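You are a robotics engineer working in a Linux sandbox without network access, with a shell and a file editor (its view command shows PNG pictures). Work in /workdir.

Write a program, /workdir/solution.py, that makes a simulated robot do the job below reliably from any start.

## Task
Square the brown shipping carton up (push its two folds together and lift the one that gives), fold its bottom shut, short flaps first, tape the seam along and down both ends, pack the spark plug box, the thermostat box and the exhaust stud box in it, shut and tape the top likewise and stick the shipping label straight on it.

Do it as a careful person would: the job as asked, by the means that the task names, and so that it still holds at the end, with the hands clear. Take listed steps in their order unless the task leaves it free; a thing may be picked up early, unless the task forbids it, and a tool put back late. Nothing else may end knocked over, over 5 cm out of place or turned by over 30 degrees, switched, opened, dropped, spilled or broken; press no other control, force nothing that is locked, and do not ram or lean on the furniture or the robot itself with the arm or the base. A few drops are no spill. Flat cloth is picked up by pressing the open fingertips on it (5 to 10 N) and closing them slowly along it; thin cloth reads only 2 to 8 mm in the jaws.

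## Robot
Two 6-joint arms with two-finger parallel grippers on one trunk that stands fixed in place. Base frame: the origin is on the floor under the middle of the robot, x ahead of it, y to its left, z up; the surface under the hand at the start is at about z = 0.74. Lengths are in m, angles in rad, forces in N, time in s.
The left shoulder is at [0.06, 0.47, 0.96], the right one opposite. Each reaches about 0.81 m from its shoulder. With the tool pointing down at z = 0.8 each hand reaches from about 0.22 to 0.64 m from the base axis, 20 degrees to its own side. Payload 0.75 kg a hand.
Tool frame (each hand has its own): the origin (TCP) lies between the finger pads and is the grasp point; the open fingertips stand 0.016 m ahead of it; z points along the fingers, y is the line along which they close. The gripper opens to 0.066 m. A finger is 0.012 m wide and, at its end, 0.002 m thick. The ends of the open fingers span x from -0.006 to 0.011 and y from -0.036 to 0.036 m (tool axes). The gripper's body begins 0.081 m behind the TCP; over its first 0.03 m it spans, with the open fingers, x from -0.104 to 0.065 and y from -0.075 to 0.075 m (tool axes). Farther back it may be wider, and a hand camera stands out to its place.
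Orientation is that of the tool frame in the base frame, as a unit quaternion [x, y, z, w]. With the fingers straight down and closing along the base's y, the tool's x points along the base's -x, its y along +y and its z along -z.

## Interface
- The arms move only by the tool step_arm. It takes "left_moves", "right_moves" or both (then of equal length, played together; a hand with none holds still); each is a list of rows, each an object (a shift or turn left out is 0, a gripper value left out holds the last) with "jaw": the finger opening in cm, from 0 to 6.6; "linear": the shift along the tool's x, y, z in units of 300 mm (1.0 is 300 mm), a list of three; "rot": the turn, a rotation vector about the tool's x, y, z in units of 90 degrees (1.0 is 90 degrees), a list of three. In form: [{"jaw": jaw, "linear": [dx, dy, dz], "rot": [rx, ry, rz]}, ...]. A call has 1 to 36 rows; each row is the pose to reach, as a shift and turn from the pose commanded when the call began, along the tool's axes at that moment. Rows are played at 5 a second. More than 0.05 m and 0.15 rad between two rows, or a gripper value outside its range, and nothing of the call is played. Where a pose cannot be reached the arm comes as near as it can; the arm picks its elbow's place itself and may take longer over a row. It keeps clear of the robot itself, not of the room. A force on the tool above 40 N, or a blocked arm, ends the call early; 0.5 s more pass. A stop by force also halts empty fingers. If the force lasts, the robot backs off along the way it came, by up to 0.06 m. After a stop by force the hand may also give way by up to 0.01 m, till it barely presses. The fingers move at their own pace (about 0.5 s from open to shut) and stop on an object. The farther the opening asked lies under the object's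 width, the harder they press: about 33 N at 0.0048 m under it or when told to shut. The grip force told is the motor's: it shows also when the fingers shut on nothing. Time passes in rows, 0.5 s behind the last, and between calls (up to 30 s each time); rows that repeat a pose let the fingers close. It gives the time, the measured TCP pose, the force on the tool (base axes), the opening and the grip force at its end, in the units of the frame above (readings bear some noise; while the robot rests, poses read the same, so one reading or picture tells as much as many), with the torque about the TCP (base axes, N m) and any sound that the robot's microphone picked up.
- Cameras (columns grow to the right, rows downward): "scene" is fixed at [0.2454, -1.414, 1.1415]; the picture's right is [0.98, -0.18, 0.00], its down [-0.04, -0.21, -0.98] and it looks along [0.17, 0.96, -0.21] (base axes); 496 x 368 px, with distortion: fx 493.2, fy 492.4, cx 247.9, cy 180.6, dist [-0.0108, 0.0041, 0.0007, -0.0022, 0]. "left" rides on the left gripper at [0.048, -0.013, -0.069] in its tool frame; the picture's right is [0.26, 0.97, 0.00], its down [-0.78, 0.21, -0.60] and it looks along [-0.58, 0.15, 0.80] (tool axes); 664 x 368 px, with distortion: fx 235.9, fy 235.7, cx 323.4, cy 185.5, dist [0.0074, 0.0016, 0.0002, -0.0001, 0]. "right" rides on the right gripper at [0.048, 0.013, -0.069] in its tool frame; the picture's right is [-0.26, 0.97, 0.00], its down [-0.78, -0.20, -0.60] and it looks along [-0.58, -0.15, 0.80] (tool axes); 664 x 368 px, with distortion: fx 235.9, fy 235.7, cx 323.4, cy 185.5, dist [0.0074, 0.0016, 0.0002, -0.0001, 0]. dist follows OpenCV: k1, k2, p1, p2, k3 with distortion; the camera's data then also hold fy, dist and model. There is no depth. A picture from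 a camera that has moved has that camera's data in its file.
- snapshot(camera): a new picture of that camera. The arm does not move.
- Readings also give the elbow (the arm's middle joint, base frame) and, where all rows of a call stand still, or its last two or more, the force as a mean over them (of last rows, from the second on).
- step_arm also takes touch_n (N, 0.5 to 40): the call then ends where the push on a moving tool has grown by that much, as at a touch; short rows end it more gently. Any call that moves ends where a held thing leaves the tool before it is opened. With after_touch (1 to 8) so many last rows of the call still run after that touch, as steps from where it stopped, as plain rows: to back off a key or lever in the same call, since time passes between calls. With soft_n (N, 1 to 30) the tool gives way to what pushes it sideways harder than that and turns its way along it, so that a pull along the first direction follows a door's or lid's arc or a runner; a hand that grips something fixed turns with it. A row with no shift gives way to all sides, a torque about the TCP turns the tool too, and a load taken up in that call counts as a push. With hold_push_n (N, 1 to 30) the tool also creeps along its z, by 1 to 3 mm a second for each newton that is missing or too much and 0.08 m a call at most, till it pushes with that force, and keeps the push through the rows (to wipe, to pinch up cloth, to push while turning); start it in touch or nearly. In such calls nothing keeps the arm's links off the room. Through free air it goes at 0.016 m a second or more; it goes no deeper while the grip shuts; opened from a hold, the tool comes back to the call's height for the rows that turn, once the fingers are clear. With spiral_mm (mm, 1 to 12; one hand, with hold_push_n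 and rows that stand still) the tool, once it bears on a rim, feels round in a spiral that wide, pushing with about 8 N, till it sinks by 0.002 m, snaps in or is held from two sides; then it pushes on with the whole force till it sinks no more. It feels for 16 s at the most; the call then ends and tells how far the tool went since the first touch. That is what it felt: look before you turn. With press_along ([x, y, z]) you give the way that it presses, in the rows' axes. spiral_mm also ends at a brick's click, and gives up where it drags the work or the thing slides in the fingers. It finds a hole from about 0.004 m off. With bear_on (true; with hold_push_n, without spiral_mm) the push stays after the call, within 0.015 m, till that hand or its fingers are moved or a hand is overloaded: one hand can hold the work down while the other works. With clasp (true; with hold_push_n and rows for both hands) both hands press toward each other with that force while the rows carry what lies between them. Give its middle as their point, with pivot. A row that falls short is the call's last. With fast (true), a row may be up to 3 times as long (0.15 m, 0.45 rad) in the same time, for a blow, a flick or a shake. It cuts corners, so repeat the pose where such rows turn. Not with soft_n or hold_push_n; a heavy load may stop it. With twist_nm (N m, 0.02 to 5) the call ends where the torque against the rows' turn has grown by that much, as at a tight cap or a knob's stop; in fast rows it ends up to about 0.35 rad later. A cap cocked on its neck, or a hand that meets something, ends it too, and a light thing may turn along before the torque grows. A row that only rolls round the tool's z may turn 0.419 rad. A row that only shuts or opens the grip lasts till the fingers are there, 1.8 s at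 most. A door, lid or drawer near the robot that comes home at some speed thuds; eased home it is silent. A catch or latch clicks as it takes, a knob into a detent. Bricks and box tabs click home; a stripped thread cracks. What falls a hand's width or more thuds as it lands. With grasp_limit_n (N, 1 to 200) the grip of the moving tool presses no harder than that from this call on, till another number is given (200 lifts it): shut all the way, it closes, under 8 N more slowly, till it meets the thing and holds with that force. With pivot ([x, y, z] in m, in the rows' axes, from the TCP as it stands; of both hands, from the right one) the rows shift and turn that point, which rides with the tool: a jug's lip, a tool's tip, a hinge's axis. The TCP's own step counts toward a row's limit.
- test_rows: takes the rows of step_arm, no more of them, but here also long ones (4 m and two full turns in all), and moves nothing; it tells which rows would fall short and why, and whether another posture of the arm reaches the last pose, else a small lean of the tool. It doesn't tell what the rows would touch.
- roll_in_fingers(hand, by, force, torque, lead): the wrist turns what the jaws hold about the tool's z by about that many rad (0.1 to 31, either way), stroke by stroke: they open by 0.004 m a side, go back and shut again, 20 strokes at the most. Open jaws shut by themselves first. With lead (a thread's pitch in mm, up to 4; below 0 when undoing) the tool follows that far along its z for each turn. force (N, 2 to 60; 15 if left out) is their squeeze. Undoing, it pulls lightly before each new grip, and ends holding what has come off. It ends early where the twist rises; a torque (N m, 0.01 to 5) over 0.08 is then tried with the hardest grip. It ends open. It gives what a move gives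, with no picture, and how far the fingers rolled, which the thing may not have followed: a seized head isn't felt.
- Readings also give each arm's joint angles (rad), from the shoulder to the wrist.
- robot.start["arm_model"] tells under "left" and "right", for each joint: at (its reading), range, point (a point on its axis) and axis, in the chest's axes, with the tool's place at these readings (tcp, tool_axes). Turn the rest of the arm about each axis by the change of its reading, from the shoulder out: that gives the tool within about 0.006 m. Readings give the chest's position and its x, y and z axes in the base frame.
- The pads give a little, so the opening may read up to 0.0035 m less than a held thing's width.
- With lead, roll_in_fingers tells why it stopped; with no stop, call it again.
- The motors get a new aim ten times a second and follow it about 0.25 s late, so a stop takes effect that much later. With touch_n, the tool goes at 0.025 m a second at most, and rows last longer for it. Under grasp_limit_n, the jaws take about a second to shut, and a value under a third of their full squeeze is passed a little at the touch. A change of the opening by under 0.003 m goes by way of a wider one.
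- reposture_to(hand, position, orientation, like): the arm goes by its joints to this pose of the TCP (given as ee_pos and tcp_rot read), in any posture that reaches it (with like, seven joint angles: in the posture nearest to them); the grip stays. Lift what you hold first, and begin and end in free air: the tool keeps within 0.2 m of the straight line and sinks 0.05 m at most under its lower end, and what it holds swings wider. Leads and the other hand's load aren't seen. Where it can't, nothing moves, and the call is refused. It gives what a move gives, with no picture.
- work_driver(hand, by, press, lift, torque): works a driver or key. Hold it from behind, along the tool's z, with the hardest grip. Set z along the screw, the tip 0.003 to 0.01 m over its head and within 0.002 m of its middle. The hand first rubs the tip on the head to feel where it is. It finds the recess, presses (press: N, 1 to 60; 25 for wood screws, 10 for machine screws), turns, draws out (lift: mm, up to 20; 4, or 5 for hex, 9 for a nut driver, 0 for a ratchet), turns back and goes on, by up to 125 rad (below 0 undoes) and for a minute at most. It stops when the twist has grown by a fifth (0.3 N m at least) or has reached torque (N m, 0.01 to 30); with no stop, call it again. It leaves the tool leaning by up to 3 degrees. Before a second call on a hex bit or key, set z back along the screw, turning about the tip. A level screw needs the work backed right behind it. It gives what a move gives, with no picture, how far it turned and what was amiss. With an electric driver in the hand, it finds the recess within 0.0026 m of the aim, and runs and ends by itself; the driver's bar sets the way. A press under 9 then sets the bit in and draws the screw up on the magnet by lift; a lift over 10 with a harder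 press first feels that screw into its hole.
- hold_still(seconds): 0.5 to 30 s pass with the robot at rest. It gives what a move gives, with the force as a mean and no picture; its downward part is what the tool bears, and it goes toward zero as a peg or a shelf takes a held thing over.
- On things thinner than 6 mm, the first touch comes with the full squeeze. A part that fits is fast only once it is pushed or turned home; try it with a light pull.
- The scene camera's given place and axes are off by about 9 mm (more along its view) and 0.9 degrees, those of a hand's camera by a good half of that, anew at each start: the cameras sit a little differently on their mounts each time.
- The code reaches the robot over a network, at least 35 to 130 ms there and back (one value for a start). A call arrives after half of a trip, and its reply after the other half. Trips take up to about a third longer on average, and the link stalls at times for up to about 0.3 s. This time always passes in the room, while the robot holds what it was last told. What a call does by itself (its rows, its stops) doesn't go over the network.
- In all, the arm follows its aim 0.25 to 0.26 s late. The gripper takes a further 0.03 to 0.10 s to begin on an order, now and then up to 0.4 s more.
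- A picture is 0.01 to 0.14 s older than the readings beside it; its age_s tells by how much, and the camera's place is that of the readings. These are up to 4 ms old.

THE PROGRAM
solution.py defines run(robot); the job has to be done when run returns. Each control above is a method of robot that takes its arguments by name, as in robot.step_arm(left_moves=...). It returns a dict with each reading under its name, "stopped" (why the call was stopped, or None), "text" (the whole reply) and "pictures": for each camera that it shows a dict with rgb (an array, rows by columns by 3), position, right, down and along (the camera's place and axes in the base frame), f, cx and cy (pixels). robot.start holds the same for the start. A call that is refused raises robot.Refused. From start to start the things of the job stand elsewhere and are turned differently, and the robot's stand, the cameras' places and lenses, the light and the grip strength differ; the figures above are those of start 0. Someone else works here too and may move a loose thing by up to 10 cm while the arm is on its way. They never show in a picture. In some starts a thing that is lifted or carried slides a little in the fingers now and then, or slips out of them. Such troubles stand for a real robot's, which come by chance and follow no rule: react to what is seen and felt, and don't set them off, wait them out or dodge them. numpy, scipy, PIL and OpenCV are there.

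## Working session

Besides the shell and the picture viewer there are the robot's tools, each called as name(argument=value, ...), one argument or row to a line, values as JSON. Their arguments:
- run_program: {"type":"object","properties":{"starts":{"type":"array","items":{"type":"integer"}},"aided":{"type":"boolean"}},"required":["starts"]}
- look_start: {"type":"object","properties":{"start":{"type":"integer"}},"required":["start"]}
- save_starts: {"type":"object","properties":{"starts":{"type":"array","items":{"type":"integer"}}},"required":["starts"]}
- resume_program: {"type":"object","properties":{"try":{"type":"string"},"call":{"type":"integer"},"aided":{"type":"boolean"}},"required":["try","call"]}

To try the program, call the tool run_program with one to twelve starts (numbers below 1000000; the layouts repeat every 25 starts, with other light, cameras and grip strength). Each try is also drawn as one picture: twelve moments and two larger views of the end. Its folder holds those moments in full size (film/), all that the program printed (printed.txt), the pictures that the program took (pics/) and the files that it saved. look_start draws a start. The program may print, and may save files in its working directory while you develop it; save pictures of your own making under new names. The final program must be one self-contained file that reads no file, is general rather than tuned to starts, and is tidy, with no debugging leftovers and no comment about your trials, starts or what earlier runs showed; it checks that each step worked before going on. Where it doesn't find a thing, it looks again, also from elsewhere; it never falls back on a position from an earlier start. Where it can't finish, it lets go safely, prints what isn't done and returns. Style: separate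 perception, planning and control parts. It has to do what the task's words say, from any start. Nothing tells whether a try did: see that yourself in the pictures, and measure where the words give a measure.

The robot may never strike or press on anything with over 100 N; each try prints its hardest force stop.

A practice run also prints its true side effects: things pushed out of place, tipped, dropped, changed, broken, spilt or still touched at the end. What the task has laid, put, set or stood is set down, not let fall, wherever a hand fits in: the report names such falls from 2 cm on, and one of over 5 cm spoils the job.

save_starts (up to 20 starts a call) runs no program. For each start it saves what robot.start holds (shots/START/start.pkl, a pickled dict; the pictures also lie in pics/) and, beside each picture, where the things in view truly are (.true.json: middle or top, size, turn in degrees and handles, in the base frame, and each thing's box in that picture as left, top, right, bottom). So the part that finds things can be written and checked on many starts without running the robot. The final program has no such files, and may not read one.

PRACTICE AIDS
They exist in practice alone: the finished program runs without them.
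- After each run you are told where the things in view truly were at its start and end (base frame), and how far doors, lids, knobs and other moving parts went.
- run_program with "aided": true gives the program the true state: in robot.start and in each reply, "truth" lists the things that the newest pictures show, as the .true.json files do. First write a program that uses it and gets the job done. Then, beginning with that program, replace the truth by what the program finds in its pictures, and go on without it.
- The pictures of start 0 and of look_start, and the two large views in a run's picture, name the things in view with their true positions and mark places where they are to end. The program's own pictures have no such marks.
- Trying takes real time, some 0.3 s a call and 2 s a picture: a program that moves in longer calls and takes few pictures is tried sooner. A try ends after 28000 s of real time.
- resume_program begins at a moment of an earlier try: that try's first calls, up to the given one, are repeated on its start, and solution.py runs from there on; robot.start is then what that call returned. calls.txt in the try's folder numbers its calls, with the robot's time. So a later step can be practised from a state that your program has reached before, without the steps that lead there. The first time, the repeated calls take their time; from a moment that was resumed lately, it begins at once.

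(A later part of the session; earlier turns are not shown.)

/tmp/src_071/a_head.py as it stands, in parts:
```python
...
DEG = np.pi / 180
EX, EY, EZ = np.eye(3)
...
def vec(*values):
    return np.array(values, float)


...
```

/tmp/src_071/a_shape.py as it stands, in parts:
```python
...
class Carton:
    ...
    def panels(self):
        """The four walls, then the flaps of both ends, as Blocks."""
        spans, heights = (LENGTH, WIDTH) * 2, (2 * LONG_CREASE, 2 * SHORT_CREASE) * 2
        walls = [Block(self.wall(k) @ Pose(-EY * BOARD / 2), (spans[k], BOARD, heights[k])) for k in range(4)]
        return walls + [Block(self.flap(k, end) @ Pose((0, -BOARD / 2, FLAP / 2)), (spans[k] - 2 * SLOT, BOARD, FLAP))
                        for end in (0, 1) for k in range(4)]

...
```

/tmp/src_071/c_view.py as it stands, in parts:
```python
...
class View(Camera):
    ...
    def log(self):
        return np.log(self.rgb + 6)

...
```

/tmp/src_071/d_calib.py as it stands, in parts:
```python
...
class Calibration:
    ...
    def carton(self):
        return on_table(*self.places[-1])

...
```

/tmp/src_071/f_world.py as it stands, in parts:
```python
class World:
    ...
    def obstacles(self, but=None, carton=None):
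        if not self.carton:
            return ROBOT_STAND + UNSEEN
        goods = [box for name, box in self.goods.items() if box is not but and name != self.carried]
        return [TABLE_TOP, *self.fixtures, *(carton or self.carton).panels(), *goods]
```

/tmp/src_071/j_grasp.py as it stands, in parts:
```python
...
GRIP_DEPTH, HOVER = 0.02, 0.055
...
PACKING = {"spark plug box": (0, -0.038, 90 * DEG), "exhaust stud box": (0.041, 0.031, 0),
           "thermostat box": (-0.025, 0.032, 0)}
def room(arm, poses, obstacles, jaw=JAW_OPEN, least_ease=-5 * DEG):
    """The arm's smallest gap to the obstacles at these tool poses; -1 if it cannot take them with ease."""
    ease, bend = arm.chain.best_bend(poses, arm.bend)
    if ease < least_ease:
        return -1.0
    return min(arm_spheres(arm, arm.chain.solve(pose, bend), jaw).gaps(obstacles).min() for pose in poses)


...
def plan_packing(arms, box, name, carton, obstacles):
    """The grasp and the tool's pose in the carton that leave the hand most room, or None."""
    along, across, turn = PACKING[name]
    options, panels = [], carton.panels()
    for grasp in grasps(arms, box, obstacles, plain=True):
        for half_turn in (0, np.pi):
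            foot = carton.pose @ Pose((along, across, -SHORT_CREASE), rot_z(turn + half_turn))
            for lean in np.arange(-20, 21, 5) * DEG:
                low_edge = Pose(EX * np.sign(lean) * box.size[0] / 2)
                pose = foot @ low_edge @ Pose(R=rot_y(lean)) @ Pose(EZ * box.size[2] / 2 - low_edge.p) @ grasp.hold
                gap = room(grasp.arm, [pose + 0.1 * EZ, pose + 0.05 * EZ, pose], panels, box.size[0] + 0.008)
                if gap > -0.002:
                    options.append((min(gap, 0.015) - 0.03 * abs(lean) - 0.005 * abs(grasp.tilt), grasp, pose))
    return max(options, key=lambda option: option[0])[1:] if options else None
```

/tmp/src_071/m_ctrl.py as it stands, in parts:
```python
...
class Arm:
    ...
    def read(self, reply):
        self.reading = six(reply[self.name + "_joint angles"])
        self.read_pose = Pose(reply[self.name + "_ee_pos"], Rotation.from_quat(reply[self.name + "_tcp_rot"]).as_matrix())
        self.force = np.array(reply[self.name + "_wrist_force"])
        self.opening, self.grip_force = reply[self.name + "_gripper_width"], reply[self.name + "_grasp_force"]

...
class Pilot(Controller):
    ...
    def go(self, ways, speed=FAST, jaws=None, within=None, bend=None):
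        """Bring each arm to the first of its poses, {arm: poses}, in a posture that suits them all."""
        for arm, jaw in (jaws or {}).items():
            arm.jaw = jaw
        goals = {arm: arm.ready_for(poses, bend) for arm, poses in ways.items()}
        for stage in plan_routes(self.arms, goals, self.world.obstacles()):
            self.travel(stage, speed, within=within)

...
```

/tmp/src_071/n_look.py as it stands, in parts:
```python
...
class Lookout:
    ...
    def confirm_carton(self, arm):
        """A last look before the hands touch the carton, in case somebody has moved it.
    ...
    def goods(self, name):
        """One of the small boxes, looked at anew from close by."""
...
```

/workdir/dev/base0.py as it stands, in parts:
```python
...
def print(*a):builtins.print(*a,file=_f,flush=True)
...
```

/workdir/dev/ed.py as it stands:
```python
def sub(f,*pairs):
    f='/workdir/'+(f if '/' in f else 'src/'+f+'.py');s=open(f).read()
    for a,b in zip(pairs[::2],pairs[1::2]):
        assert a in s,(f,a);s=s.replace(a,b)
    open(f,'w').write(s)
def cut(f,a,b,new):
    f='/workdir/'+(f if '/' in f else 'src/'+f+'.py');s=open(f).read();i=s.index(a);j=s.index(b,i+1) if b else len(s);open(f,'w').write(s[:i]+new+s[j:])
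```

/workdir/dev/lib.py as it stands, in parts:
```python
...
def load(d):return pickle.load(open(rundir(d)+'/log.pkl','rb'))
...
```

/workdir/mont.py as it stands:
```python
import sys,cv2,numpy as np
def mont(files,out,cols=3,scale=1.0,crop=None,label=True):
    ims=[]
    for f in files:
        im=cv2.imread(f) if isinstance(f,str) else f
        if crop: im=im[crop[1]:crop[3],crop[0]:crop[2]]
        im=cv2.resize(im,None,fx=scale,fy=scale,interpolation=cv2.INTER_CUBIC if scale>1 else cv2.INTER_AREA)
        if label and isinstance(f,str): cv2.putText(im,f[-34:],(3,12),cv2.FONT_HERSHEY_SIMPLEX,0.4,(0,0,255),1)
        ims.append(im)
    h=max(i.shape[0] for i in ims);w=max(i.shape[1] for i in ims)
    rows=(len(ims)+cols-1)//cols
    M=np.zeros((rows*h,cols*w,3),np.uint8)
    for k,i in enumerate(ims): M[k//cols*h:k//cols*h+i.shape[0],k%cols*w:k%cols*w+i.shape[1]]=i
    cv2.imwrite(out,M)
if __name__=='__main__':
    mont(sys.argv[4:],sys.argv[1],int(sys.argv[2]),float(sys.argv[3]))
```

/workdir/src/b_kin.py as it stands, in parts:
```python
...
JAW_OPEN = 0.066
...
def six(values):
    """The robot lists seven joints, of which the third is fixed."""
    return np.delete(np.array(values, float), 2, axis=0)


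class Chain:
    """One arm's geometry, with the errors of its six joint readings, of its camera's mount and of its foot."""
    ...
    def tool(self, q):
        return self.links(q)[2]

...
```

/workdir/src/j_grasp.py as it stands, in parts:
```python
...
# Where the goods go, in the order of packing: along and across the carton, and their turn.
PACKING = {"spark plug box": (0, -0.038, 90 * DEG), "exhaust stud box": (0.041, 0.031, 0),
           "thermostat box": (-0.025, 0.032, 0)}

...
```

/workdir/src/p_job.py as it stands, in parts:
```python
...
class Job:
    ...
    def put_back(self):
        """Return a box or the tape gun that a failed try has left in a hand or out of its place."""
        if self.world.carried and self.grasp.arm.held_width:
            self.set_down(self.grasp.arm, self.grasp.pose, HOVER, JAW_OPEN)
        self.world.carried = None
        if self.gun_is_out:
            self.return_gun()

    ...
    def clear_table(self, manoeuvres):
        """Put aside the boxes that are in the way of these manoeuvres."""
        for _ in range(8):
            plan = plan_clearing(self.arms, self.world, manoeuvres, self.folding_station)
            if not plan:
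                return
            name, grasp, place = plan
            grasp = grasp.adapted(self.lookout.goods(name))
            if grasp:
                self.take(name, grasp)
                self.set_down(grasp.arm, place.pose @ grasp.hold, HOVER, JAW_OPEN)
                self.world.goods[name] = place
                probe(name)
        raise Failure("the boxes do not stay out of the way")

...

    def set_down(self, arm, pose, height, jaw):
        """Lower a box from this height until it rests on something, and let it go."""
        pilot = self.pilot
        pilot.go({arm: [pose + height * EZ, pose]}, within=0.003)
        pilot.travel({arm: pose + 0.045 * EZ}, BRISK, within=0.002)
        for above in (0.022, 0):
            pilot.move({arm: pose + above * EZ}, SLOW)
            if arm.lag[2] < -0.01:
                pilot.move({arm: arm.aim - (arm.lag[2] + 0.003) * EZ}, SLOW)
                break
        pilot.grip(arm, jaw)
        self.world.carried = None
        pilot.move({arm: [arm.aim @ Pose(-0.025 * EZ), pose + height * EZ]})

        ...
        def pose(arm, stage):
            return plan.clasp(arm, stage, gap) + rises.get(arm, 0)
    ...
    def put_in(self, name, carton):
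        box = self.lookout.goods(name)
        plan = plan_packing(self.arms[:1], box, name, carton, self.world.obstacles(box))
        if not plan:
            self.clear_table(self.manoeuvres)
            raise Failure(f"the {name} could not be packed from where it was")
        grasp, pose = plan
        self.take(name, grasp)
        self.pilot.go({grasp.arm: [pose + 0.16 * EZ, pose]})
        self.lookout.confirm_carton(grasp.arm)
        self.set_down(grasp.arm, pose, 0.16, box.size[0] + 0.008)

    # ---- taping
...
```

```bash
cd /workdir && ls worlds; cat dev/dry1.py; (OMP_NUM_THREADS=1 timeout 560 python3 dev/dry1.py 2 7 13 18 23 2>&1 | tail -30 | cut -c1-200); grep -hE " in -?[0-9]+,-?[0-9]+,-?[0-9]+" runs/07[01]*/out.txt | awk '{print $3,$(NF-4),$NF}' | sort | awk '{a[$1]=a[$1]" | "$2" "$3} END{for(k in a)print k,a[k]}'
```

```text
0.pkl
1.pkl
10.pkl
11.pkl
12.pkl
13.pkl
15.pkl
16.pkl
17.pkl
18.pkl
19.pkl
2.pkl
20.pkl
21.pkl
22.pkl
23.pkl
3.pkl
4.pkl
5.pkl
6.pkl
7.pkl
8.pkl
9.pkl
exec(open('/workdir/dev/lib.py').read())
import traceback
def probe(*a):pass
def where(): return '<'.join('%s:%d'%(f.name,f.lineno) for f in traceback.extract_tb(sys.exc_info()[2])[:0:-1])
def job(s):
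    global note
    out=[];note=lambda *a:out.append(' '.join(map(str,a))) if a[0]!='TAPE' else 0
    W=pickle.load(open('/workdir/worlds/%d.pkl'%s,'rb'))
    class Fake:
        Refused=RuntimeError;start=START;t=0;n=0;p=0;hops=0
        def step_arm(s,**k):
            r={k:v for k,v in START.items() if 'reach' not in k};s.t+=.6+.2*len(k.get('left_moves',[]));s.n+=1;r['stopped']=None;r['heard']='snap rip';r['left_wrist_force']=[0,0,18]
            for a in J.arms:
                r[a.name+'_joint angles']=list(np.insert(a.goal,2,0));w=0;tip=a.aim(FINGERTIP)
                r[a.name+'_ee_pos']=a.aim.p;r[a.name+'_tcp_rot']=Rotation.from_matrix(a.aim.R).as_quat()
                for b in J.world.goods.values():
                    if b.distance(tip)<0:w=b.size[0]
                if J.world.gun and GUN.at(J.world.gun).distance(tip)<.01:w=.022
                if a.jaw==0 and 0<a.opening<.06 and not w and getattr(a,'held',0):w=a.opening
                if a.jaw==0 and not w and J.world.carton and J.world.carton.panels()[6].distance(tip)<.03 and not J.world.carton.upright:w=.003
                a.held=w if a.jaw==0 else 0
                r[a.name+'_gripper_width']=max(a.jaw,w)
            return r
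        def reposture_to(s,**k):s.hops+=1;s.t+=2;return s.step_arm()
    R=Fake();J=Job(R);L=J.lookout;w=J.world
    def look(arm):J.pilot.play();R.p+=1
    J.pilot.look=look
    def survey():w.__dict__.update({k:v for k,v in W.__dict__.items()});L.calibration=Calibration([]);L.calibration.places.append(vec(*W.flat.p[:2],W.flat.yaw));L.calibration.relocate=lambda v:True
    L.survey=survey
    G=globals();G['track_carton']=lambda v,g,gun,t:(g[0],0);G['carton_has_moved']=lambda *a:False;G['gun_lies_at']=G['shows_in_carton']=lambda *a:True;G['track_gun']=lambda v,e:e;G['measure_tape']=lambda *a:[.06,.06]
    G['find_goods']=lambda name,views,table,floor=0:w.goods.get(name) if not floor else Block(w.carton.pose,GOODS[name][1]);G['find_gun']=lambda v,table:w.gun;G['find_feeder']=lambda v,table:w.feeder;G['find_label']=lambda v,expected,m:expected
    G['roller_aside']=lambda *a:0
    def clasp(plan,sq):
        J.pilot.move({a:plan.clasp(a,0,.012) for a in J.arms});J.pilot.move({a:plan.clasp(a,0,-.004) for a in J.arms});return -.004
    J.pilot.clasp=clasp
    exec(open('/workdir/dev/dry_patch.py').read(),{**G,**locals()})
    t0=time.time();ts=[]
    try:
        for k,(what,step) in enumerate(J.steps()):J.insist(step,1);ts.append(round(R.t))
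    except Exception as e:out.append('END %d %s %r'%(k,where(),e))
    if not J.manoeuvres:return str((s,out))
    out.insert(0,'merit %.1f %s'%(min(m.merit(w.furniture) for m in J.manoeuvres),' '.join(perr(p,Pose())[:-2] for p in(J.squaring_station,J.folding_station,J.taping_station,w.carton.pose))))
    return '%d: %s calls %d pics %d hops %d cpu %d %s'%(s,ts[-1],R.n,R.p,R.hops,time.time()-t0,' '.join(out[:1]+out[1:][-1:]))
print(*pmap(job,list(map(int,sys.argv[1:])) or sorted(int(f[:-4]) for f in os.listdir('/workdir/worlds'))),sep='\n')
2: 893 calls 314 pics 87 hops 2 cpu 43 merit 0.5 390,-180,-90 360,20,-75 380,-185,-62 380,-185,-62
7: 926 calls 337 pics 92 hops 6 cpu 36 merit 0.3 350,-180,-96 360,0,-75 360,-170,-59 360,-170,-59
13: 888 calls 323 pics 90 hops 5 cpu 36 merit 0.3 370,-180,-96 360,0,-75 380,-185,-62 380,-185,-62
18: 898 calls 323 pics 90 hops 4 cpu 36 merit 0.3 370,-180,-96 360,0,-75 380,-185,-62 380,-185,-62
23: 896 calls 327 pics 90 hops 6 cpu 31 merit 0.3 350,-160,-90 360,0,-75 360,-170,-59 360,-170,-59
spark  | 0 -1,-32,-26 | 0 -1,-35,-26 | 0 -1,-37,-26 | 0 -2,-34,-26 | 0 -3,-35,-26 | 0 -3,-37,-26 | 0 0,-34,-26 | 0 0,-36,-26 | 0 0,-37,-26 | 0 1,-33,-26 | 0 2,-38,-26 | 0 3,-37,-26
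exhau  | 0 37,28,-31 | 0 38,31,-31 | 0 38,34,-30 | 0 39,30,-31 | 0 39,31,-31 | 0 40,24,-31 | 0 40,31,-31 | 0 41,25,-31 | 0 42,28,-31 | 0 42,29,-31 | 32 41,33,-13 | 33 37,24,-12
therm  | 5 -21,34,-27 | 5 -22,33,-27 | 5 -22,33,-27 | 5 -23,28,-27 | 5 -23,30,-27 | 5 -23,32,-27 | 5 -24,30,-27 | 5 -24,33,-27 | 5 -24,34,-27 | 5 -25,31,-27 | 5 -26,32,-27 | 5 -26,33,-27
```

```bash
cd /workdir && cat > /tmp/c6.py <<'E'
exec(open('/workdir/dev/lib.py').read())
import glob
ch=Chain('left',pickle.load(open('/workdir/shots/0/start.pkl','rb')))
L=pickle.load(open('/workdir/runs/071_start52/log.pkl','rb'))
for e in L[305:362]:
    if 'aim' not in e:continue
    s=e['state'];ch.errors=e['errors']['left'];A=ch.tool(e['aim']['left']);P=ch.tool(six(s['left_joint angles'])+ch.errors[:6])
    if A.p[2]<.9 or e['kind']=='snapshot':print(e['n'],e['kind'][:4],(A.p*1e3).round(),((A.p-P.p)*1e3).round(),np.round(s['left_wrist_force']),s['left_gripper_width'],[(t['name'][:5],np.round(np.array(t['centre'])*1e3).tolist(),t['tilt']) for t in e['r'].get('truth',[]) if 'exhaust' in t['name']])
    if e['kind']=='snapshot' and e['n'] in (314,337,361,330,331):cv2.imwrite('/tmp/p%d.png'%e['n'],list(e['r']['pictures'].values())[0]['rgb'][...,::-1])
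cv2.imwrite('/tmp/v.png',np.vstack([cv2.imread('/tmp/p%d.png'%n) for n in (314,337,361)]))
E
python3 /tmp/c6.py
```

```text
307 step [338.   9. 834.] [-2.  4. -7.] [ 2. -3.  4.] 0.0475 [('exhau', [505.0, 393.0, 755.0], 0)]
308 step [338.   9. 834.] [0. 0. 1.] [ 3. -4.  2.] 0.0475 [('exhau', [505.0, 393.0, 755.0], 0)]
309 step [338.   9. 811.] [-1. -0. -2.] [ 2. -1.  4.] 0.0475 [('exhau', [505.0, 393.0, 755.0], 0)]
310 step [338.   9. 789.] [-0. -1. -1.] [1. 1. 4.] 0.0475 [('exhau', [505.0, 393.0, 755.0], 0)]
311 step [338.   9. 789.] [-0. -1. -2.] [-4.  4.  0.] 0.0556 [('exhau', [505.0, 393.0, 755.0], 0)]
314 snap [325. 101. 993.] [-1. -1. -1.] [ 11. -13.   2.] 0.0655 [('exhau', [505.0, 393.0, 755.0], 0)]
317 snap [462. 390. 920.] [ 1.  2. -1.] [-1. -0.  5.] 0.0655 [('exhau', [505.0, 393.0, 755.0], 0)]
318 step [508. 395. 826.] [4. 3. 3.] [-4.  1.  5.] 0.0655 [('exhau', [505.0, 393.0, 755.0], 0)]
319 step [508. 395. 826.] [2. 2. 3.] [-12.   2.   1.] 0.0655 [('exhau', [505.0, 393.0, 755.0], 0)]
320 step [508. 395. 826.] [ 1. -1.  3.] [-13.   2.   1.] 0.0655 [('exhau', [505.0, 393.0, 755.0], 0)]
321 step [508. 395. 826.] [-1. -1. -0.] [-3. -0. -8.] 0.0655 [('exhau', [505.0, 393.0, 755.0], 0)]
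322 snap [508. 395. 826.] [-1. -1. -0.] [-3. -0. -8.] 0.0655 [('exhau', [505.0, 393.0, 755.0], 0)]
323 step [508. 395. 771.] [ 1. -1. -2.] [1. 0. 5.] 0.0655 [('exhau', [505.0, 393.0, 755.0], 0)]
324 step [508. 395. 771.] [ 0.  1. -1.] [-12.   3.   5.] 0.0655 [('exhau', [505.0, 393.0, 755.0], 0)]
325 step [508. 395. 771.] [-1.  1. -1.] [-11.   3.   5.] 0.0445 [('exhau', [505.0, 393.0, 755.0], 0)]
326 step [508. 395. 826.] [ 1. -1.  5.] [  0.  -1. -11.] 0.0445 [('exhau', [503.0, 394.0, 805.0], 1)]
328 snap [403.  -8. 943.] [-6. -6.  2.] [-12.  18.  -4.] 0.0445 [('exhau', [407.0, -9.0, 924.0], 14)]
331 step [403.  -8. 828.] [ 0.  1. -1.] [ 2. -3.  3.] 0.0445 [('exhau', [400.0, -15.0, 811.0], 14)]
332 step [403.  -8. 805.] [ -3.   1. -11.] [ 3. -4. 10.] 0.0447 [('exhau', [402.0, -16.0, 800.0], 19)]
333 step [403.  -8. 813.] [-4.  2. -6.] [-4.  6. -7.] 0.0445 [('exhau', [402.0, -17.0, 803.0], 19)]
334 step [403.  -8. 813.] [-4.  3. -7.] [-3.  3. -6.] 0.0535 [('exhau', [406.0, -17.0, 780.0], 32)]
337 snap [325. 101. 993.] [-1. -3.  2.] [ 10. -14.   1.] 0.0659 [('exhau', [406.0, -17.0, 780.0], 32)]
340 snap [327. 380. 925.] [ 3. -1.  4.] [11. -4.  0.] 0.0659 [('exhau', [406.0, -17.0, 780.0], 32)]
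341 step [371. 379. 831.] [-3.  1. -3.] [-9.  5.  3.] 0.0659 [('exhau', [406.0, -17.0, 780.0], 32)]
342 step [371. 379. 831.] [-1.  1. -1.] [ 1. -0.  4.] 0.0659 [('exhau', [406.0, -17.0, 780.0], 32)]
343 snap [371. 379. 831.] [-1.  1. -1.] [ 1. -0.  4.] 0.0659 [('exhau', [406.0, -17.0, 780.0], 32)]
344 step [371. 379. 776.] [ 0.  2. -1.] [ 1. -1.  6.] 0.0659 [('exhau', [406.0, -17.0, 780.0], 32)]
345 step [371. 379. 776.] [ 1.  2. -0.] [ 3. -2.  6.] 0.0659 [('exhau', [406.0, -17.0, 780.0], 32)]
346 step [371. 379. 776.] [-0.  1.  0.] [ 3. -1.  6.] 0.0659 [('exhau', [406.0, -17.0, 780.0], 32)]
347 step [371. 379. 776.] [-0. -0.  1.] [-2. -0.  8.] 0.0553 [('exhau', [406.0, -17.0, 780.0], 32)]
348 step [371. 379. 831.] [-1. -0.  2.] [ -0.  -0. -12.] 0.0553 [('exhau', [406.0, -17.0, 780.0], 32)]
350 snap [390.  45. 946.] [-5. -3. -1.] [-10.  15.  -2.] 0.0553 [('exhau', [406.0, -17.0, 780.0], 32)]
354 step [390.  45. 831.] [-3.  0. -6.] [ 2. -3.  4.] 0.0553 [('exhau', [406.0, -17.0, 780.0], 32)]
355 step [390.  45. 831.] [ 0.  2. -1.] [ 3. -2.  4.] 0.0553 [('exhau', [406.0, -17.0, 780.0], 32)]
356 step [390.  45. 808.] [ 1. -0.  1.] [-0.  1.  4.] 0.0553 [('exhau', [406.0, -17.0, 780.0], 32)]
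357 step [390.  45. 786.] [ 1. -0. -1.] [ 2. -4.  4.] 0.0553 [('exhau', [406.0, -17.0, 762.0], 0)]
358 step [390.  45. 786.] [ 1. -0. -1.] [-4.  6.  0.] 0.0643 [('exhau', [406.0, -17.0, 762.0], 0)]
361 snap [325. 101. 993.] [ 1. -2.  3.] [ 11. -13.   2.] 0.0643 [('exhau', [406.0, -17.0, 762.0], 0)]
```

View /tmp/v.png

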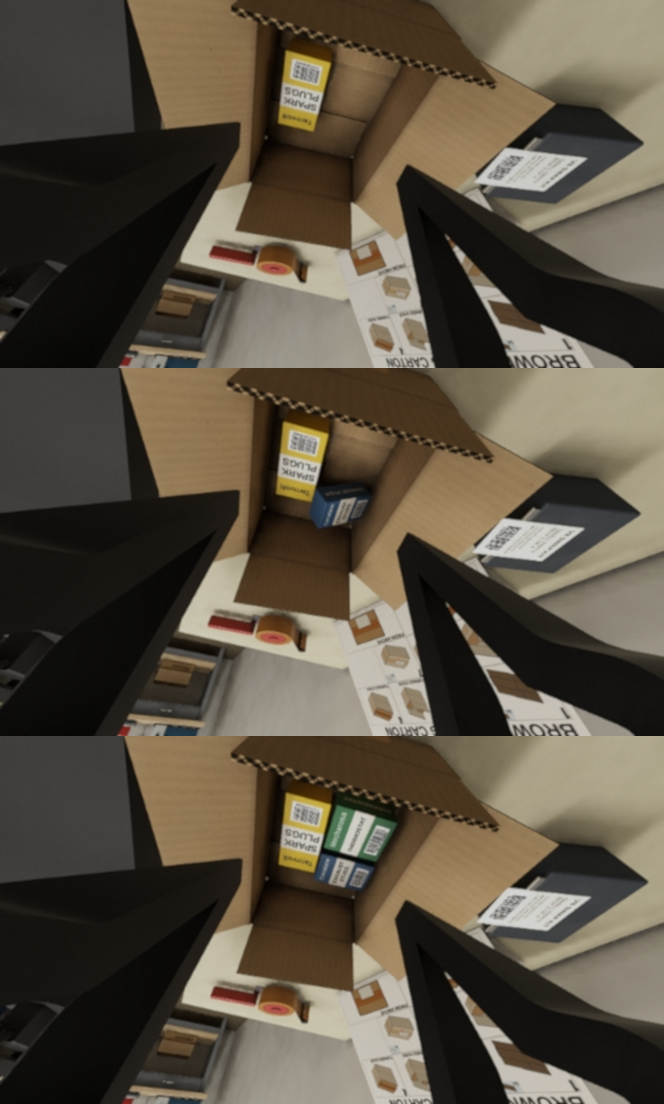

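```bash
cd /workdir && cat > /tmp/e2.py <<'E'
exec(open('/workdir/dev/ed.py').read())
sub('j_grasp','(0, -0.038, 90 * DEG)','(0, -0.041, 90 * DEG)','(0.041, 0.031, 0)','(0.041, 0.035, 0)','(-0.025, 0.032, 0)','(-0.025, 0.035, 0)')
sub('p_job','self.grasp.pose, HOVER, JAW_OPEN)','self.grasp.pose)','place.pose @ grasp.hold, HOVER, JAW_OPEN)','place.pose @ grasp.hold)',
'''    def set_down(self, arm, pose, height, jaw):
        """Lower a box from this height until it rests on something, and let it go."""
        pilot = self.pilot
        pilot.go({arm: [pose + height * EZ, pose]}, within=0.003)
''','''    def set_down(self, arm, pose, hover=HOVER * EZ, jaw=JAW_OPEN):
        """Lower a box from where it hovers until it rests on something, and let it go."""
        pilot = self.pilot
        pilot.go({arm: [pose + hover, pose]}, within=0.003)
''','pose + height * EZ]})','pose + hover]})',
'''        self.pilot.go({grasp.arm: [pose + 0.16 * EZ, pose]})
        self.lookout.confirm_carton(grasp.arm)
        self.set_down(grasp.arm, pose, 0.16, box.size[0] + 0.008)
''','''        hover = carton.pose.R @ vec(0, -0.25 * PACKING[name][1], 0.16)
        self.pilot.go({grasp.arm: [pose + hover, pose]})
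        self.lookout.confirm_carton(grasp.arm)
        self.set_down(grasp.arm, pose, hover, box.size[0] + 0.008)
''')
E
python3 /tmp/e2.py; cat > /tmp/c7.py <<'E'
exec(open('/workdir/dev/lib.py').read())
import glob
class _U(pickle.Unpickler):
    def persistent_load(s,i): return None if i=='spy' else globals()[i[2:]]
def ck(d,k): return _U(open('%s/ck_%d.pkl'%(d,k),'rb')).load()[0]
for d in sorted(glob.glob('/workdir/runs/071*')):
  J=ck(d,7);W=J.world;C=W.carton;o=[]
  for n in PACKING:
    b=W.goods[n];p=plan_packing(J.arms[:1],b,n,C,W.obstacles(b))
    o.append(p and (round(1000*room(J.left,[p[1]],C.panels(),b.size[0]+.008)),round(np.arccos(-p[1].R[2,2])/DEG)))
  print(d[-2:],o)
E
python3 /tmp/c7.py; grep -B6 -A3 "cannot work" runs/071_start57/out.txt | cut -c1-200; grep -B3 -A2 "TROUBLE" runs/071_start62/out.txt | cut -c1-220
```

```text
43 [(4, 18), (17, 25), (16, 11)]
45 [(4, 18), (2, 18), (16, 11)]
46 [(4, 18), (17, 25), (17, 11)]
47 [(4, 18), (17, 25), (6, 10)]
48 [(4, 18), (3, 14), (17, 11)]
49 [(4, 18), (17, 25), (15, 21)]
52 [(4, 18), (17, 25), (16, 11)]
54 [(2, 25), (17, 25), (16, 11)]
57 [(4, 18), (17, 25), (15, 21)]
62 [(4, 18), (1, 18), (15, 21)]
63 [(4, 18), (17, 25), (17, 11)]
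65 [(4, 18), (2, 18), (16, 11)]
[37 68s] DONE look over the table cpu 25 10:35:45
[38 89s] CHECKPOINT 0 89.4
[40 94s] spark (347,96,760 -70) tilt 0 err 0,-1,-0.3
[43 100s] spark (347,96,760 -70) tilt 0 err 0,-1,-0.1
[54 118s] spark (267,394,760 90) tilt 0 err -2,1,0.0
[56 124s] exhau (591,-47,755 -95) tilt 0 err 2,-2,-4.1
[56 124s] TROUBLE Failure('the right arm cannot work at [0.584 -0.049 0.824]') ready_for:2106<go:2262<begin:2268<take:2597<clear_table:2589<place_flat_carton:2629<square_up:2653<guarded:3220
[60 131s] exhau (591,-47,755 -95) tilt 0 err 1,1,-3.5
[63 136s] exhau (591,-47,755 -95) tilt 0 err 4,-2,0.3
[76 155s] exhau (294,36,755 -95) tilt 0 err 1,-1,5.0
[35 90s] CHECKPOINT 0 89.8
[37 95s] therm (469,193,760 -84) tilt 0 err 0,2,0.2
[40 100s] therm (443,273,760 -86) tilt 0 err 15,3,-1.6
[40 100s] TROUBLE Failure('the thermostat box has been moved') take:2602<clear_table:2589<place_flat_carton:2629<square_up:2653<guarded:3220
[44 111s] exhau (414,56,755 167) tilt 0 err -1,2,-1.6
[47 115s] exhau (414,56,755 167) tilt 0 err -1,0,-0.4
--
[77 170s] spark (375,393,760 89) tilt 0 err -5,2,1.0
[80 174s] flat (378,-215,746 -61) t90 sk2 fl 0,0,0,0 err -1,0,0.1
[86 185s] !! stopped in row 4 (left hand) the force on the tool passed its limit at 40 N (the readings are from after the stop); the commanded pose is n
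[86 185s] TROUBLE Blocked('stopped in row 4 (left hand): the force on the tool passed its limit at 40 N (the play:2203<move:2207<clasp:2291<bear:2716<place_flat_carton:2638<square_up:2653<guarded:3220
[91 192s] flat (376,-214,746 -61) t90 sk2 fl 0,0,0,0 err -1,0,0.1
[102 214s] flat (355,-151,746 -84) t90 sk2 fl 0,0,0,0 err 0,0,0.1
```

```bash
cd /workdir && sed -i 's/(0, -0.041, 90 \* DEG)/(0, -0.04, 90 * DEG)/; s/if gap > -0.002:/if gap > -0.003:/' src/j_grasp.py && OMP_NUM_THREADS=1 timeout 560 python3 dev/dry1.py 0 3 10 23 2>&1 | tail -30 | cut -c1-200; ./mk.sh 14; rm -rf /tmp/src_072; cp -r src /tmp/src_072
```

```text
0: 919 calls 333 pics 92 hops 4 cpu 41 merit 0.5 390,-160,-90 360,20,-75 380,-185,-62 360,80,-90
3: 941 calls 333 pics 92 hops 2 cpu 32 merit 0.2 390,-180,-90 390,0,-67 400,-185,-62 400,-185,-62
10: 909 calls 333 pics 89 hops 6 cpu 44 merit 0.5 390,-180,-90 360,20,-75 360,-170,-59 360,-170,-59
23: 896 calls 327 pics 90 hops 6 cpu 31 merit 0.3 350,-160,-90 360,0,-75 360,-170,-59 360,-170,-59
11:41:20
```

run_program(
  starts=[68,73,74,75,76,78,80,81,83,85,88,89],
  aided=true,
)

```text
start 68: the program ran to its end; ended at 1110 s after 558 calls; force stops 1, the hardest at 42 N; side effects: none; picture: runs/072_start68/film.png
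truly, at the start (base frame, m): brown shipping carton middle [0.386, -0.096, 0.742], turned -81.0 degrees; spark plug box middle [0.308, 0.128, 0.76], turned -174.0 degrees; brown shipping carton inside top [0.341, -0.102, 0.818], turned -81.0 degrees; thermostat box middle [0.461, 0.28, 0.76], turned -110.0 degrees; exhaust stud box middle [0.446, 0.124, 0.755], turned 39.0 degrees; shipping label middle [0.611, 0.105, 0.815], turned -80.0 degrees; brown shipping carton left bottom flap middle [0.296, -0.074, 0.748], turned to 0.0 degrees (shut 90.0, open 0.0); brown shipping carton left wall middle [0.38, -0.061, 0.748], turned to 2.0 degrees (shut 90.0, open 0.0); brown shipping carton front bottom flap middle [0.298, -0.109, 0.742], turned to 0.0 degrees (shut 90.0, open 0.0); brown shipping carton left top flap middle [0.464, -0.048, 0.748], turned to 0.0 degrees (shut 90.0, open 0.0); brown shipping carton front top flap middle [0.473, -0.082, 0.742], turned to 0.0 degrees (shut 90.0, open 0.0); brown shipping carton back wall middle [0.408, -0.244, 0.751], turned to 178.0 degrees (shut 90.0, open 0.0); brown shipping carton back bottom flap middle [0.32, -0.257, 0.751], turned to 0.0 degrees (shut 90.0, open 0.0); brown shipping carton right bottom flap middle [0.329, -0.291, 0.744], turned to -0.0 degrees (shut 90.0, open 0.0); brown shipping carton right wall middle [0.413, -0.279, 0.744], turned to 2.0 degrees (shut 90.0, open 0.0); brown shipping carton back top flap middle [0.496, -0.231, 0.751], turned to 0.0 degrees (shut 90.0, open 0.0)
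truly, at the end (base frame, m): brown shipping carton middle [0.451, -0.155, 0.792], turned -61.0 degrees; shipping label middle [0.415, -0.164, 0.845], turned -152.0 degrees; brown shipping carton right top flap middle [0.42, -0.261, 0.838], turned to 91.6 degrees (shut 90.0, open 0.0); brown shipping carton back top flap middle [0.354, -0.217, 0.843], turned to 89.9 degrees (shut 90.0, open 0.0); brown shipping carton right wall middle [0.44, -0.293, 0.792], turned to 87.4 degrees (shut 90.0, open 0.0); red tape gun middle [0.464, -0.476, 0.769], turned 13.0 degrees; brown shipping carton back wall middle [0.32, -0.236, 0.792], turned to 92.6 degrees (shut 90.0, open 0.0); brown shipping carton front top flap middle [0.418, -0.174, 0.843], turned to 90.3 degrees (shut 90.0, open 0.0); brown shipping carton left top flap middle [0.351, -0.13, 0.839], turned to 90.4 degrees (shut 90.0, open 0.0); brown shipping carton back bottom flap middle [0.354, -0.217, 0.742], turned to 90.0 degrees (shut 90.0, open 0.0); brown shipping carton left wall middle [0.331, -0.098, 0.792], turned to 87.4 degrees (shut 90.0, open 0.0)
truly, parts that move: brown shipping carton left bottom flap turns from 90 (shut) to 0 (open) degrees: 0 at the start, 0 to 150.6 on the way, 89.7 at the end; brown shipping carton left wall turns from 90 (shut) to 0 (open) degrees: 2 at the start, 2 to 131.2 on the way, 87.4 at the end; brown shipping carton front bottom flap turns from 90 (shut) to 0 (open) degrees: 0 at the start, -1.5 to 90.4 on the way, 90 at the end; brown shipping carton left top flap turns from 90 (shut) to 0 (open) degrees: 0 at the start, 0 to 149.7 on the way, 90.4 at the end; brown shipping carton front top flap turns from 90 (shut) to 0 (open) degrees: 0 at the start, -102.6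 to 90.4 on the way, 90.3 at the end; brown shipping carton back wall turns from 90 (shut) to 0 (open) degrees: 178 at the start, 48.8 to 178 on the way, 92.6 at the end; brown shipping carton back bottom flap turns from 90 (shut) to 0 (open) degrees: 0 at the start, -14.7 to 90.3 on the way, 90 at the end; brown shipping carton right bottom flap turns from 90 (shut) to 0 (open) degrees: -0 at the start, -0 to 150.9 on the way, 89.7 at the end
Trouble: stopped in row 7 (right hand): the force on the tool passed its limit at 42 N (the readings are from after the stop); the commanded pose is now the measured one.
ok 14

start 73: the program ran to its end; ended at 1001 s after 515 calls; force stops 0; side effects: none; picture: runs/072_start73/film.png
truly, at the start (base frame, m): brown shipping carton middle [0.361, -0.104, 0.742], turned -82.0 degrees; spark plug box middle [0.361, 0.238, 0.76], turned 179.0 degrees; brown shipping carton inside top [0.317, -0.111, 0.818], turned -82.0 degrees; thermostat box middle [0.316, 0.382, 0.76], turned -68.0 degrees; exhaust stud box middle [0.467, 0.135, 0.755], turned 150.0 degrees; shipping label middle [0.468, 0.319, 0.815], turned -68.0 degrees; brown shipping carton left wall middle [0.356, -0.07, 0.748], turned to 2.0 degrees (shut 90.0, open 0.0); brown shipping carton left bottom flap middle [0.272, -0.082, 0.748], turned to 0.0 degrees (shut 90.0, open 0.0); brown shipping carton left top flap middle [0.44, -0.057, 0.748], turned to 0.0 degrees (shut 90.0, open 0.0); brown shipping carton front bottom flap middle [0.273, -0.117, 0.742], turned to 0.0 degrees (shut 90.0, open 0.0); brown shipping carton front top flap middle [0.449, -0.092, 0.742], turned to 0.0 degrees (shut 90.0, open 0.0); label feeder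 middle [0.499, 0.331, 0.777], turned -68.0 degrees; brown shipping carton back wall middle [0.382, -0.253, 0.751], turned to 178.0 degrees (shut 90.0, open 0.0); brown shipping carton back bottom flap middle [0.294, -0.265, 0.751], turned to 0.0 degrees (shut 90.0, open 0.0); brown shipping carton back top flap middle [0.47, -0.24, 0.751], turned to 0.0 degrees (shut 90.0, open 0.0); leaflet middle [0.72, -0.066, 0.873], turned -83.0 degrees
truly, at the end (base frame, m): brown shipping carton middle [0.425, -0.143, 0.792], turned -59.0 degrees; shipping label middle [0.384, -0.156, 0.846], turned -150.0 degrees; brown shipping carton right top flap middle [0.398, -0.249, 0.839], turned to 90.5 degrees (shut 90.0, open 0.0); red tape gun middle [0.409, -0.434, 0.769], turned 12.0 degrees; brown shipping carton back top flap middle [0.33, -0.208, 0.843], turned to 89.8 degrees (shut 90.0, open 0.0); brown shipping carton right wall middle [0.419, -0.281, 0.792], turned to 87.4 degrees (shut 90.0, open 0.0); brown shipping carton back wall middle [0.297, -0.228, 0.792], turned to 92.6 degrees (shut 90.0, open 0.0); label feeder middle [0.499, 0.331, 0.777], turned -68.0 degrees; brown shipping carton front top flap middle [0.393, -0.162, 0.843], turned to 90.3 degrees (shut 90.0, open 0.0); brown shipping carton left top flap middle [0.324, -0.122, 0.839], turned to 90.3 degrees (shut 90.0, open 0.0); brown shipping carton left wall middle [0.303, -0.09, 0.792], turned to 87.4 degrees (shut 90.0, open 0.0)
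truly, parts that move: brown shipping carton left wall turns from 90 (shut) to 0 (open) degrees: 2 at the start, 2 to 131.3 on the way, 87.4 at the end; brown shipping carton left bottom flap turns from 90 (shut) to 0 (open) degrees: 0 at the start, 0 to 150.7 on the way, 89.7 at the end; brown shipping carton left top flap turns from 90 (shut) to 0 (open) degrees: 0 at the start, 0 to 150.7 on the way, 90.3 at the end; brown shipping carton front bottom flap turns from 90 (shut) to 0 (open) degrees: 0 at the start, -1.7 to 90.5 on the way, 90 at the end; brown shipping carton front top flap turns from 90 (shut) to 0 (open) degrees: 0 at the start, -104.8 to 90.4 on the way, 90.3 at the end; brown shipping carton back wall turns from 90 (shut) to 0 (open) degrees: 178 at the start, 48.7 to 178 on the way, 92.6 at the end; brown shipping carton back bottom flap turns from 90 (shut) to 0 (open) degrees: 0 at the start, -14.8 to 90.4 on the way, 90 at the end; brown shipping carton back top flap turns from 90 (shut) to 0 (open) degrees: 0 at the start, -101.6 to 90.3 on the way, 89.8 at the end
ok 14

start 74: the program ran to its end; ended at 1048 s after 529 calls; force stops 0; side effects: none; picture: runs/072_start74/film.png
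truly, at the start (base frame, m): spark plug box middle [0.366, 0.081, 0.76], turned 50.0 degrees; brown shipping carton inside top [0.422, -0.162, 0.818], turned -89.0 degrees; thermostat box middle [0.488, 0.183, 0.76], turned 134.0 degrees; exhaust stud box middle [0.498, 0.051, 0.755], turned 110.0 degrees; shipping label middle [0.63, 0.08, 0.815], turned -87.0 degrees; brown shipping carton back bottom flap middle [0.381, -0.313, 0.751], turned to 0.0 degrees (shut 90.0, open 0.0); brown shipping carton back wall middle [0.47, -0.311, 0.751], turned to 178.0 degrees (shut 90.0, open 0.0); brown shipping carton front bottom flap middle [0.377, -0.163, 0.742], turned to 0.0 degrees (shut 90.0, open 0.0); brown shipping carton left bottom flap middle [0.38, -0.128, 0.748], turned to 0.0 degrees (shut 90.0, open 0.0); brown shipping carton left wall middle [0.465, -0.126, 0.748], turned to 2.0 degrees (shut 90.0, open 0.0); brown shipping carton back top flap middle [0.558, -0.309, 0.751], turned to 0.0 degrees (shut 90.0, open 0.0); brown shipping carton front top flap middle [0.555, -0.159, 0.742], turned to 0.0 degrees (shut 90.0, open 0.0); brown shipping carton left top flap middle [0.55, -0.124, 0.748], turned to 0.0 degrees (shut 90.0, open 0.0); red tape gun middle [0.504, -0.536, 0.769], turned 10.0 degrees
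truly, at the end (base frame, m): brown shipping carton middle [0.475, -0.143, 0.792], turned -60.0 degrees; shipping label middle [0.436, -0.151, 0.845], turned -149.0 degrees; brown shipping carton right top flap middle [0.446, -0.249, 0.839], turned to 91.0 degrees (shut 90.0, open 0.0); brown shipping carton back top flap middle [0.379, -0.207, 0.843], turned to 89.9 degrees (shut 90.0, open 0.0); brown shipping carton back wall middle [0.346, -0.226, 0.792], turned to 92.6 degrees (shut 90.0, open 0.0); brown shipping carton right wall middle [0.467, -0.281, 0.792], turned to 87.4 degrees (shut 90.0, open 0.0); brown shipping carton front top flap middle [0.442, -0.162, 0.843], turned to 90.3 degrees (shut 90.0, open 0.0); red tape gun middle [0.514, -0.535, 0.769], turned 11.0 degrees; brown shipping carton left top flap middle [0.375, -0.12, 0.839], turned to 90.5 degrees (shut 90.0, open 0.0); brown shipping carton left wall middle [0.354, -0.088, 0.792], turned to 87.4 degrees (shut 90.0, open 0.0)
truly, parts that move: brown shipping carton back bottom flap turns from 90 (shut) to 0 (open) degrees: 0 at the start, -15.4 to 90.3 on the way, 90 at the end; brown shipping carton back wall turns from 90 (shut) to 0 (open) degrees: 178 at the start, 45 to 178 on the way, 92.6 at the end; brown shipping carton front bottom flap turns from 90 (shut) to 0 (open) degrees: 0 at the start, -1.5 to 90.3 on the way, 90 at the end; brown shipping carton left bottom flap turns from 90 (shut) to 0 (open) degrees: 0 at the start, 0 to 151.5 on the way, 89.7 at the end; brown shipping carton left wall turns from 90 (shut) to 0 (open) degrees: 2 at the start, 2 to 135 on the way, 87.4 at the end; brown shipping carton back top flap turns from 90 (shut) to 0 (open) degrees: 0 at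 the start, -103.2 to 90.4 on the way, 89.9 at the end; brown shipping carton front top flap turns from 90 (shut) to 0 (open) degrees: 0 at the start, -100.9 to 90.3 on the way, 90.3 at the end; brown shipping carton left top flap turns from 90 (shut) to 0 (open) degrees: 0 at the start, 0 to 150.3 on the way, 90.5 at the end
Trouble: the left hand has lost its hold.
ok 14

start 75: the program ran to its end; ended at 1022 s after 540 calls; force stops 0; side effects: none; picture: runs/072_start75/film.png
truly, at the start (base frame, m): brown shipping carton middle [0.437, -0.207, 0.742], turned -77.0 degrees; spark plug box middle [0.338, 0.032, 0.76], turned 40.0 degrees; brown shipping carton inside top [0.394, -0.217, 0.818], turned -77.0 degrees; thermostat box middle [0.354, 0.176, 0.76], turned -137.0 degrees; exhaust stud box middle [0.534, 0.161, 0.755], turned 66.0 degrees; shipping label middle [0.582, -0.002, 0.815], turned -63.0 degrees; brown shipping carton left bottom flap middle [0.346, -0.192, 0.748], turned to 0.0 degrees (shut 90.0, open 0.0); brown shipping carton front bottom flap middle [0.351, -0.228, 0.742], turned to 0.0 degrees (shut 90.0, open 0.0); brown shipping carton left wall middle [0.429, -0.173, 0.748], turned to 2.0 degrees (shut 90.0, open 0.0); brown shipping carton back bottom flap middle [0.386, -0.373, 0.751], turned to 0.0 degrees (shut 90.0, open 0.0); brown shipping carton left top flap middle [0.511, -0.153, 0.748], turned to 0.0 degrees (shut 90.0, open 0.0); brown shipping carton back wall middle [0.472, -0.353, 0.751], turned to 178.0 degrees (shut 90.0, open 0.0); brown shipping carton front top flap middle [0.523, -0.186, 0.742], turned to 0.0 degrees (shut 90.0, open 0.0); brown shipping carton right bottom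 flap middle [0.397, -0.407, 0.744], turned to -0.0 degrees (shut 90.0, open 0.0); brown shipping carton right wall middle [0.48, -0.387, 0.744], turned to 2.0 degrees (shut 90.0, open 0.0); brown shipping carton back top flap middle [0.558, -0.332, 0.751], turned to 0.0 degrees (shut 90.0, open 0.0)
truly, at the end (base frame, m): brown shipping carton middle [0.436, 0.081, 0.792], turned -90.0 degrees; shipping label middle [0.321, 0.054, 0.845], turned 0.0 degrees; brown shipping carton left top flap middle [0.361, 0.151, 0.839], turned to 89.9 degrees (shut 90.0, open 0.0); brown shipping carton left wall middle [0.359, 0.189, 0.792], turned to 87.5 degrees (shut 90.0, open 0.0); red tape gun middle [0.464, -0.59, 0.769], turned 5.0 degrees; brown shipping carton back top flap middle [0.321, 0.074, 0.843], turned to 90.0 degrees (shut 90.0, open 0.0); brown shipping carton front top flap middle [0.398, 0.081, 0.843], turned to 90.2 degrees (shut 90.0, open 0.0); brown shipping carton back wall middle [0.283, 0.074, 0.792], turned to 92.5 degrees (shut 90.0, open 0.0)
truly, parts that move: brown shipping carton left bottom flap turns from 90 (shut) to 0 (open) degrees: 0 at the start, 0 to 150.9 on the way, 89.7 at the end; brown shipping carton front bottom flap turns from 90 (shut) to 0 (open) degrees: 0 at the start, -1.5 to 90.5 on the way, 90 at the end; brown shipping carton left wall turns from 90 (shut) to 0 (open) degrees: 2 at the start, 2 to 134 on the way, 87.5 at the end; brown shipping carton back bottom flap turns from 90 (shut) to 0 (open) degrees: 0 at the start, -13.5 to 90.3 on the way, 90 at the end; brown shipping carton left top flap turns from 90 (shut) to 0 (open) degrees: 0 at the start, -0.5 to 149 on the way, 89.9 at the end; brown shipping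 carton back wall turns from 90 (shut) to 0 (open) degrees: 178 at the start, 46 to 178 on the way, 92.5 at the end; brown shipping carton front top flap turns from 90 (shut) to 0 (open) degrees: 0 at the start, -100.6 to 90.4 on the way, 90.2 at the end; brown shipping carton right bottom flap turns from 90 (shut) to 0 (open) degrees: -0 at the start, -0 to 150.3 on the way, 89.7 at the end
ok 14

start 76: the program ran to its end; ended at 1103 s after 558 calls; force stops 0; side effects: none; picture: runs/072_start76/film.png
truly, at the start (base frame, m): brown shipping carton middle [0.467, -0.113, 0.742], turned -109.0 degrees; spark plug box middle [0.414, 0.088, 0.76], turned 157.0 degrees; brown shipping carton inside top [0.425, -0.098, 0.818], turned -109.0 degrees; thermostat box middle [0.311, 0.183, 0.76], turned 69.0 degrees; exhaust stud box middle [0.436, 0.202, 0.755], turned 131.0 degrees; shipping label middle [0.533, 0.13, 0.815], turned -90.0 degrees; brown shipping carton back bottom flap middle [0.334, -0.225, 0.751], turned to 0.0 degrees (shut 90.0, open 0.0); brown shipping carton front bottom flap middle [0.383, -0.084, 0.742], turned to 0.0 degrees (shut 90.0, open 0.0); brown shipping carton left bottom flap middle [0.398, -0.052, 0.748], turned to 0.0 degrees (shut 90.0, open 0.0); brown shipping carton right bottom flap middle [0.326, -0.26, 0.744], turned to -0.0 degrees (shut 90.0, open 0.0); brown shipping carton back wall middle [0.418, -0.254, 0.751], turned to 178.0 degrees (shut 90.0, open 0.0); brown shipping carton left wall middle [0.478, -0.079, 0.748], turned to 2.0 degrees (shut 90.0, open 0.0); label feeder middle [0.566, 0.13, 0.777], turned -90.0 degrees; brown shipping carton back top flap middle [0.502, -0.283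, 0.751], turned to 0.0 degrees (shut 90.0, open 0.0); brown shipping carton front top flap middle [0.551, -0.142, 0.742], turned to 0.0 degrees (shut 90.0, open 0.0); brown shipping carton left top flap middle [0.558, -0.107, 0.748], turned to 0.0 degrees (shut 90.0, open 0.0)
truly, at the end (base frame, m): brown shipping carton middle [0.424, -0.133, 0.792], turned -59.0 degrees; shipping label middle [0.33, -0.195, 0.845], turned -149.0 degrees; brown shipping carton right top flap middle [0.396, -0.238, 0.839], turned to 89.9 degrees (shut 90.0, open 0.0); brown shipping carton back top flap middle [0.328, -0.196, 0.843], turned to 90.1 degrees (shut 90.0, open 0.0); brown shipping carton right wall middle [0.417, -0.27, 0.792], turned to 88.0 degrees (shut 90.0, open 0.0); red tape gun middle [0.411, -0.537, 0.769], turned 11.0 degrees; brown shipping carton back wall middle [0.295, -0.216, 0.792], turned to 92.0 degrees (shut 90.0, open 0.0); brown shipping carton front top flap middle [0.391, -0.152, 0.843], turned to 90.2 degrees (shut 90.0, open 0.0); brown shipping carton left top flap middle [0.323, -0.11, 0.839], turned to 90.5 degrees (shut 90.0, open 0.0); brown shipping carton front bottom flap middle [0.391, -0.152, 0.742], turned to 90.0 degrees (shut 90.0, open 0.0); brown shipping carton left wall middle [0.302, -0.078, 0.792], turned to 88.0 degrees (shut 90.0, open 0.0)
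truly, parts that move: brown shipping carton back bottom flap turns from 90 (shut) to 0 (open) degrees: 0 at the start, -14.3 to 90.3 on the way, 90 at the end; brown shipping carton front bottom flap turns from 90 (shut) to 0 (open) degrees: 0 at the start, -1.6 to 90.3 on the way, 90 at the end; brown shipping carton left bottom flap turns from 90 (shut) to 0 (open) degrees: 0 at the start, 0 to 151.3 on the way, 89.7 at the end; brown shipping carton right bottom flap turns from 90 (shut) to 0 (open) degrees: -0 at the start, -0 to 152 on the way, 89.7 at the end; brown shipping carton back wall turns from 90 (shut) to 0 (open) degrees: 178 at the start, 48.6 to 178 on the way, 92 at the end; brown shipping carton left wall turns from 90 (shut) to 0 (open) degrees: 2 at the start, 2 to 131.5 on the way, 88 at the end; brown shipping carton back top flap turns from 90 (shut) to 0 (open) degrees: 0 at the start, -103.9 to 90.4 on the way, 90.1 at the end; brown shipping carton front top flap turns from 90 (shut) to 0 (open) degrees: 0 at the start, -101.6 to 90.4 on the way, 90.2 at the end
Trouble: the thermostat box has been moved.
ok 14

start 78: the program ran to its end; ended at 1031 s after 537 calls; force stops 0; side effects: none; picture: runs/072_start78/film.png
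truly, at the start (base frame, m): brown shipping carton middle [0.475, -0.175, 0.742], turned -99.0 degrees; spark plug box middle [0.475, 0.067, 0.76], turned 150.0 degrees; brown shipping carton inside top [0.431, -0.168, 0.818], turned -99.0 degrees; thermostat box middle [0.372, 0.206, 0.76], turned 140.0 degrees; exhaust stud box middle [0.585, 0.048, 0.755], turned -68.0 degrees; shipping label middle [0.678, 0.128, 0.815], turned -90.0 degrees; brown shipping carton left bottom flap middle [0.397, -0.127, 0.748], turned to 0.0 degrees (shut 90.0, open 0.0); brown shipping carton front bottom flap middle [0.388, -0.161, 0.742], turned to 0.0 degrees (shut 90.0, open 0.0); brown shipping carton back bottom flap middle [0.363, -0.309, 0.751], turned to 0.0 degrees (shut 90.0, open 0.0); brown shipping carton left wall middle [0.481, -0.14, 0.748], turned to 2.0 degrees (shut 90.0, open 0.0); brown shipping carton right bottom flap middle [0.361, -0.344, 0.744], turned to -0.0 degrees (shut 90.0, open 0.0); brown shipping carton back wall middle [0.451, -0.323, 0.751], turned to 178.0 degrees (shut 90.0, open 0.0); brown shipping carton left top flap middle [0.565, -0.154, 0.748], turned to 0.0 degrees (shut 90.0, open 0.0); label feeder middle [0.711, 0.128, 0.777], turned -90.0 degrees
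truly, at the end (base frame, m): brown shipping carton middle [0.474, -0.156, 0.792], turned -61.0 degrees; shipping label middle [0.436, -0.166, 0.845], turned -152.0 degrees; brown shipping carton right top flap middle [0.442, -0.261, 0.839], turned to 90.2 degrees (shut 90.0, open 0.0); brown shipping carton back top flap middle [0.376, -0.217, 0.843], turned to 89.9 degrees (shut 90.0, open 0.0); brown shipping carton right wall middle [0.462, -0.294, 0.792], turned to 87.4 degrees (shut 90.0, open 0.0); brown shipping carton back wall middle [0.343, -0.235, 0.792], turned to 92.6 degrees (shut 90.0, open 0.0); brown shipping carton front top flap middle [0.441, -0.174, 0.843], turned to 90.3 degrees (shut 90.0, open 0.0); brown shipping carton left top flap middle [0.375, -0.13, 0.839], turned to 90.2 degrees (shut 90.0, open 0.0); red tape gun middle [0.516, -0.54, 0.769], turned 10.0 degrees; brown shipping carton left wall middle [0.355, -0.097, 0.792], turned to 87.4 degrees (shut 90.0, open 0.0)
truly, parts that move: brown shipping carton left bottom flap turns from 90 (shut) to 0 (open) degrees: 0 at the start, 0 to 151 on the way, 89.7 at the end; brown shipping carton front bottom flap turns from 90 (shut) to 0 (open) degrees: 0 at the start, -1.5 to 90.3 on the way, 90 at the end; brown shipping carton back bottom flap turns from 90 (shut) to 0 (open) degrees: 0 at the start, -13.1 to 90.3 on the way, 90 at the end; brown shipping carton left wall turns from 90 (shut) to 0 (open) degrees: 2 at the start, 2 to 132.9 on the way, 87.4 at the end; brown shipping carton right bottom flap turns from 90 (shut) to 0 (open) degrees: -0 at the start, -0.1 to 149.7 on the way, 89.7 at the end; brown shipping carton back wall turns from 90 (shut) to 0 (open) degrees: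 178 at the start, 47.1 to 178 on the way, 92.6 at the end; brown shipping carton left top flap turns from 90 (shut) to 0 (open) degrees: 0 at the start, 0 to 149.7 on the way, 90.2 at the end; brown shipping carton back top flap turns from 90 (shut) to 0 (open) degrees: 0 at the start, -102.8 to 90.3 on the way, 89.9 at the end
ok 14

start 80: the program ran to its end; ended at 981 s after 504 calls; force stops 0; side effects: none; picture: runs/072_start80/film.png
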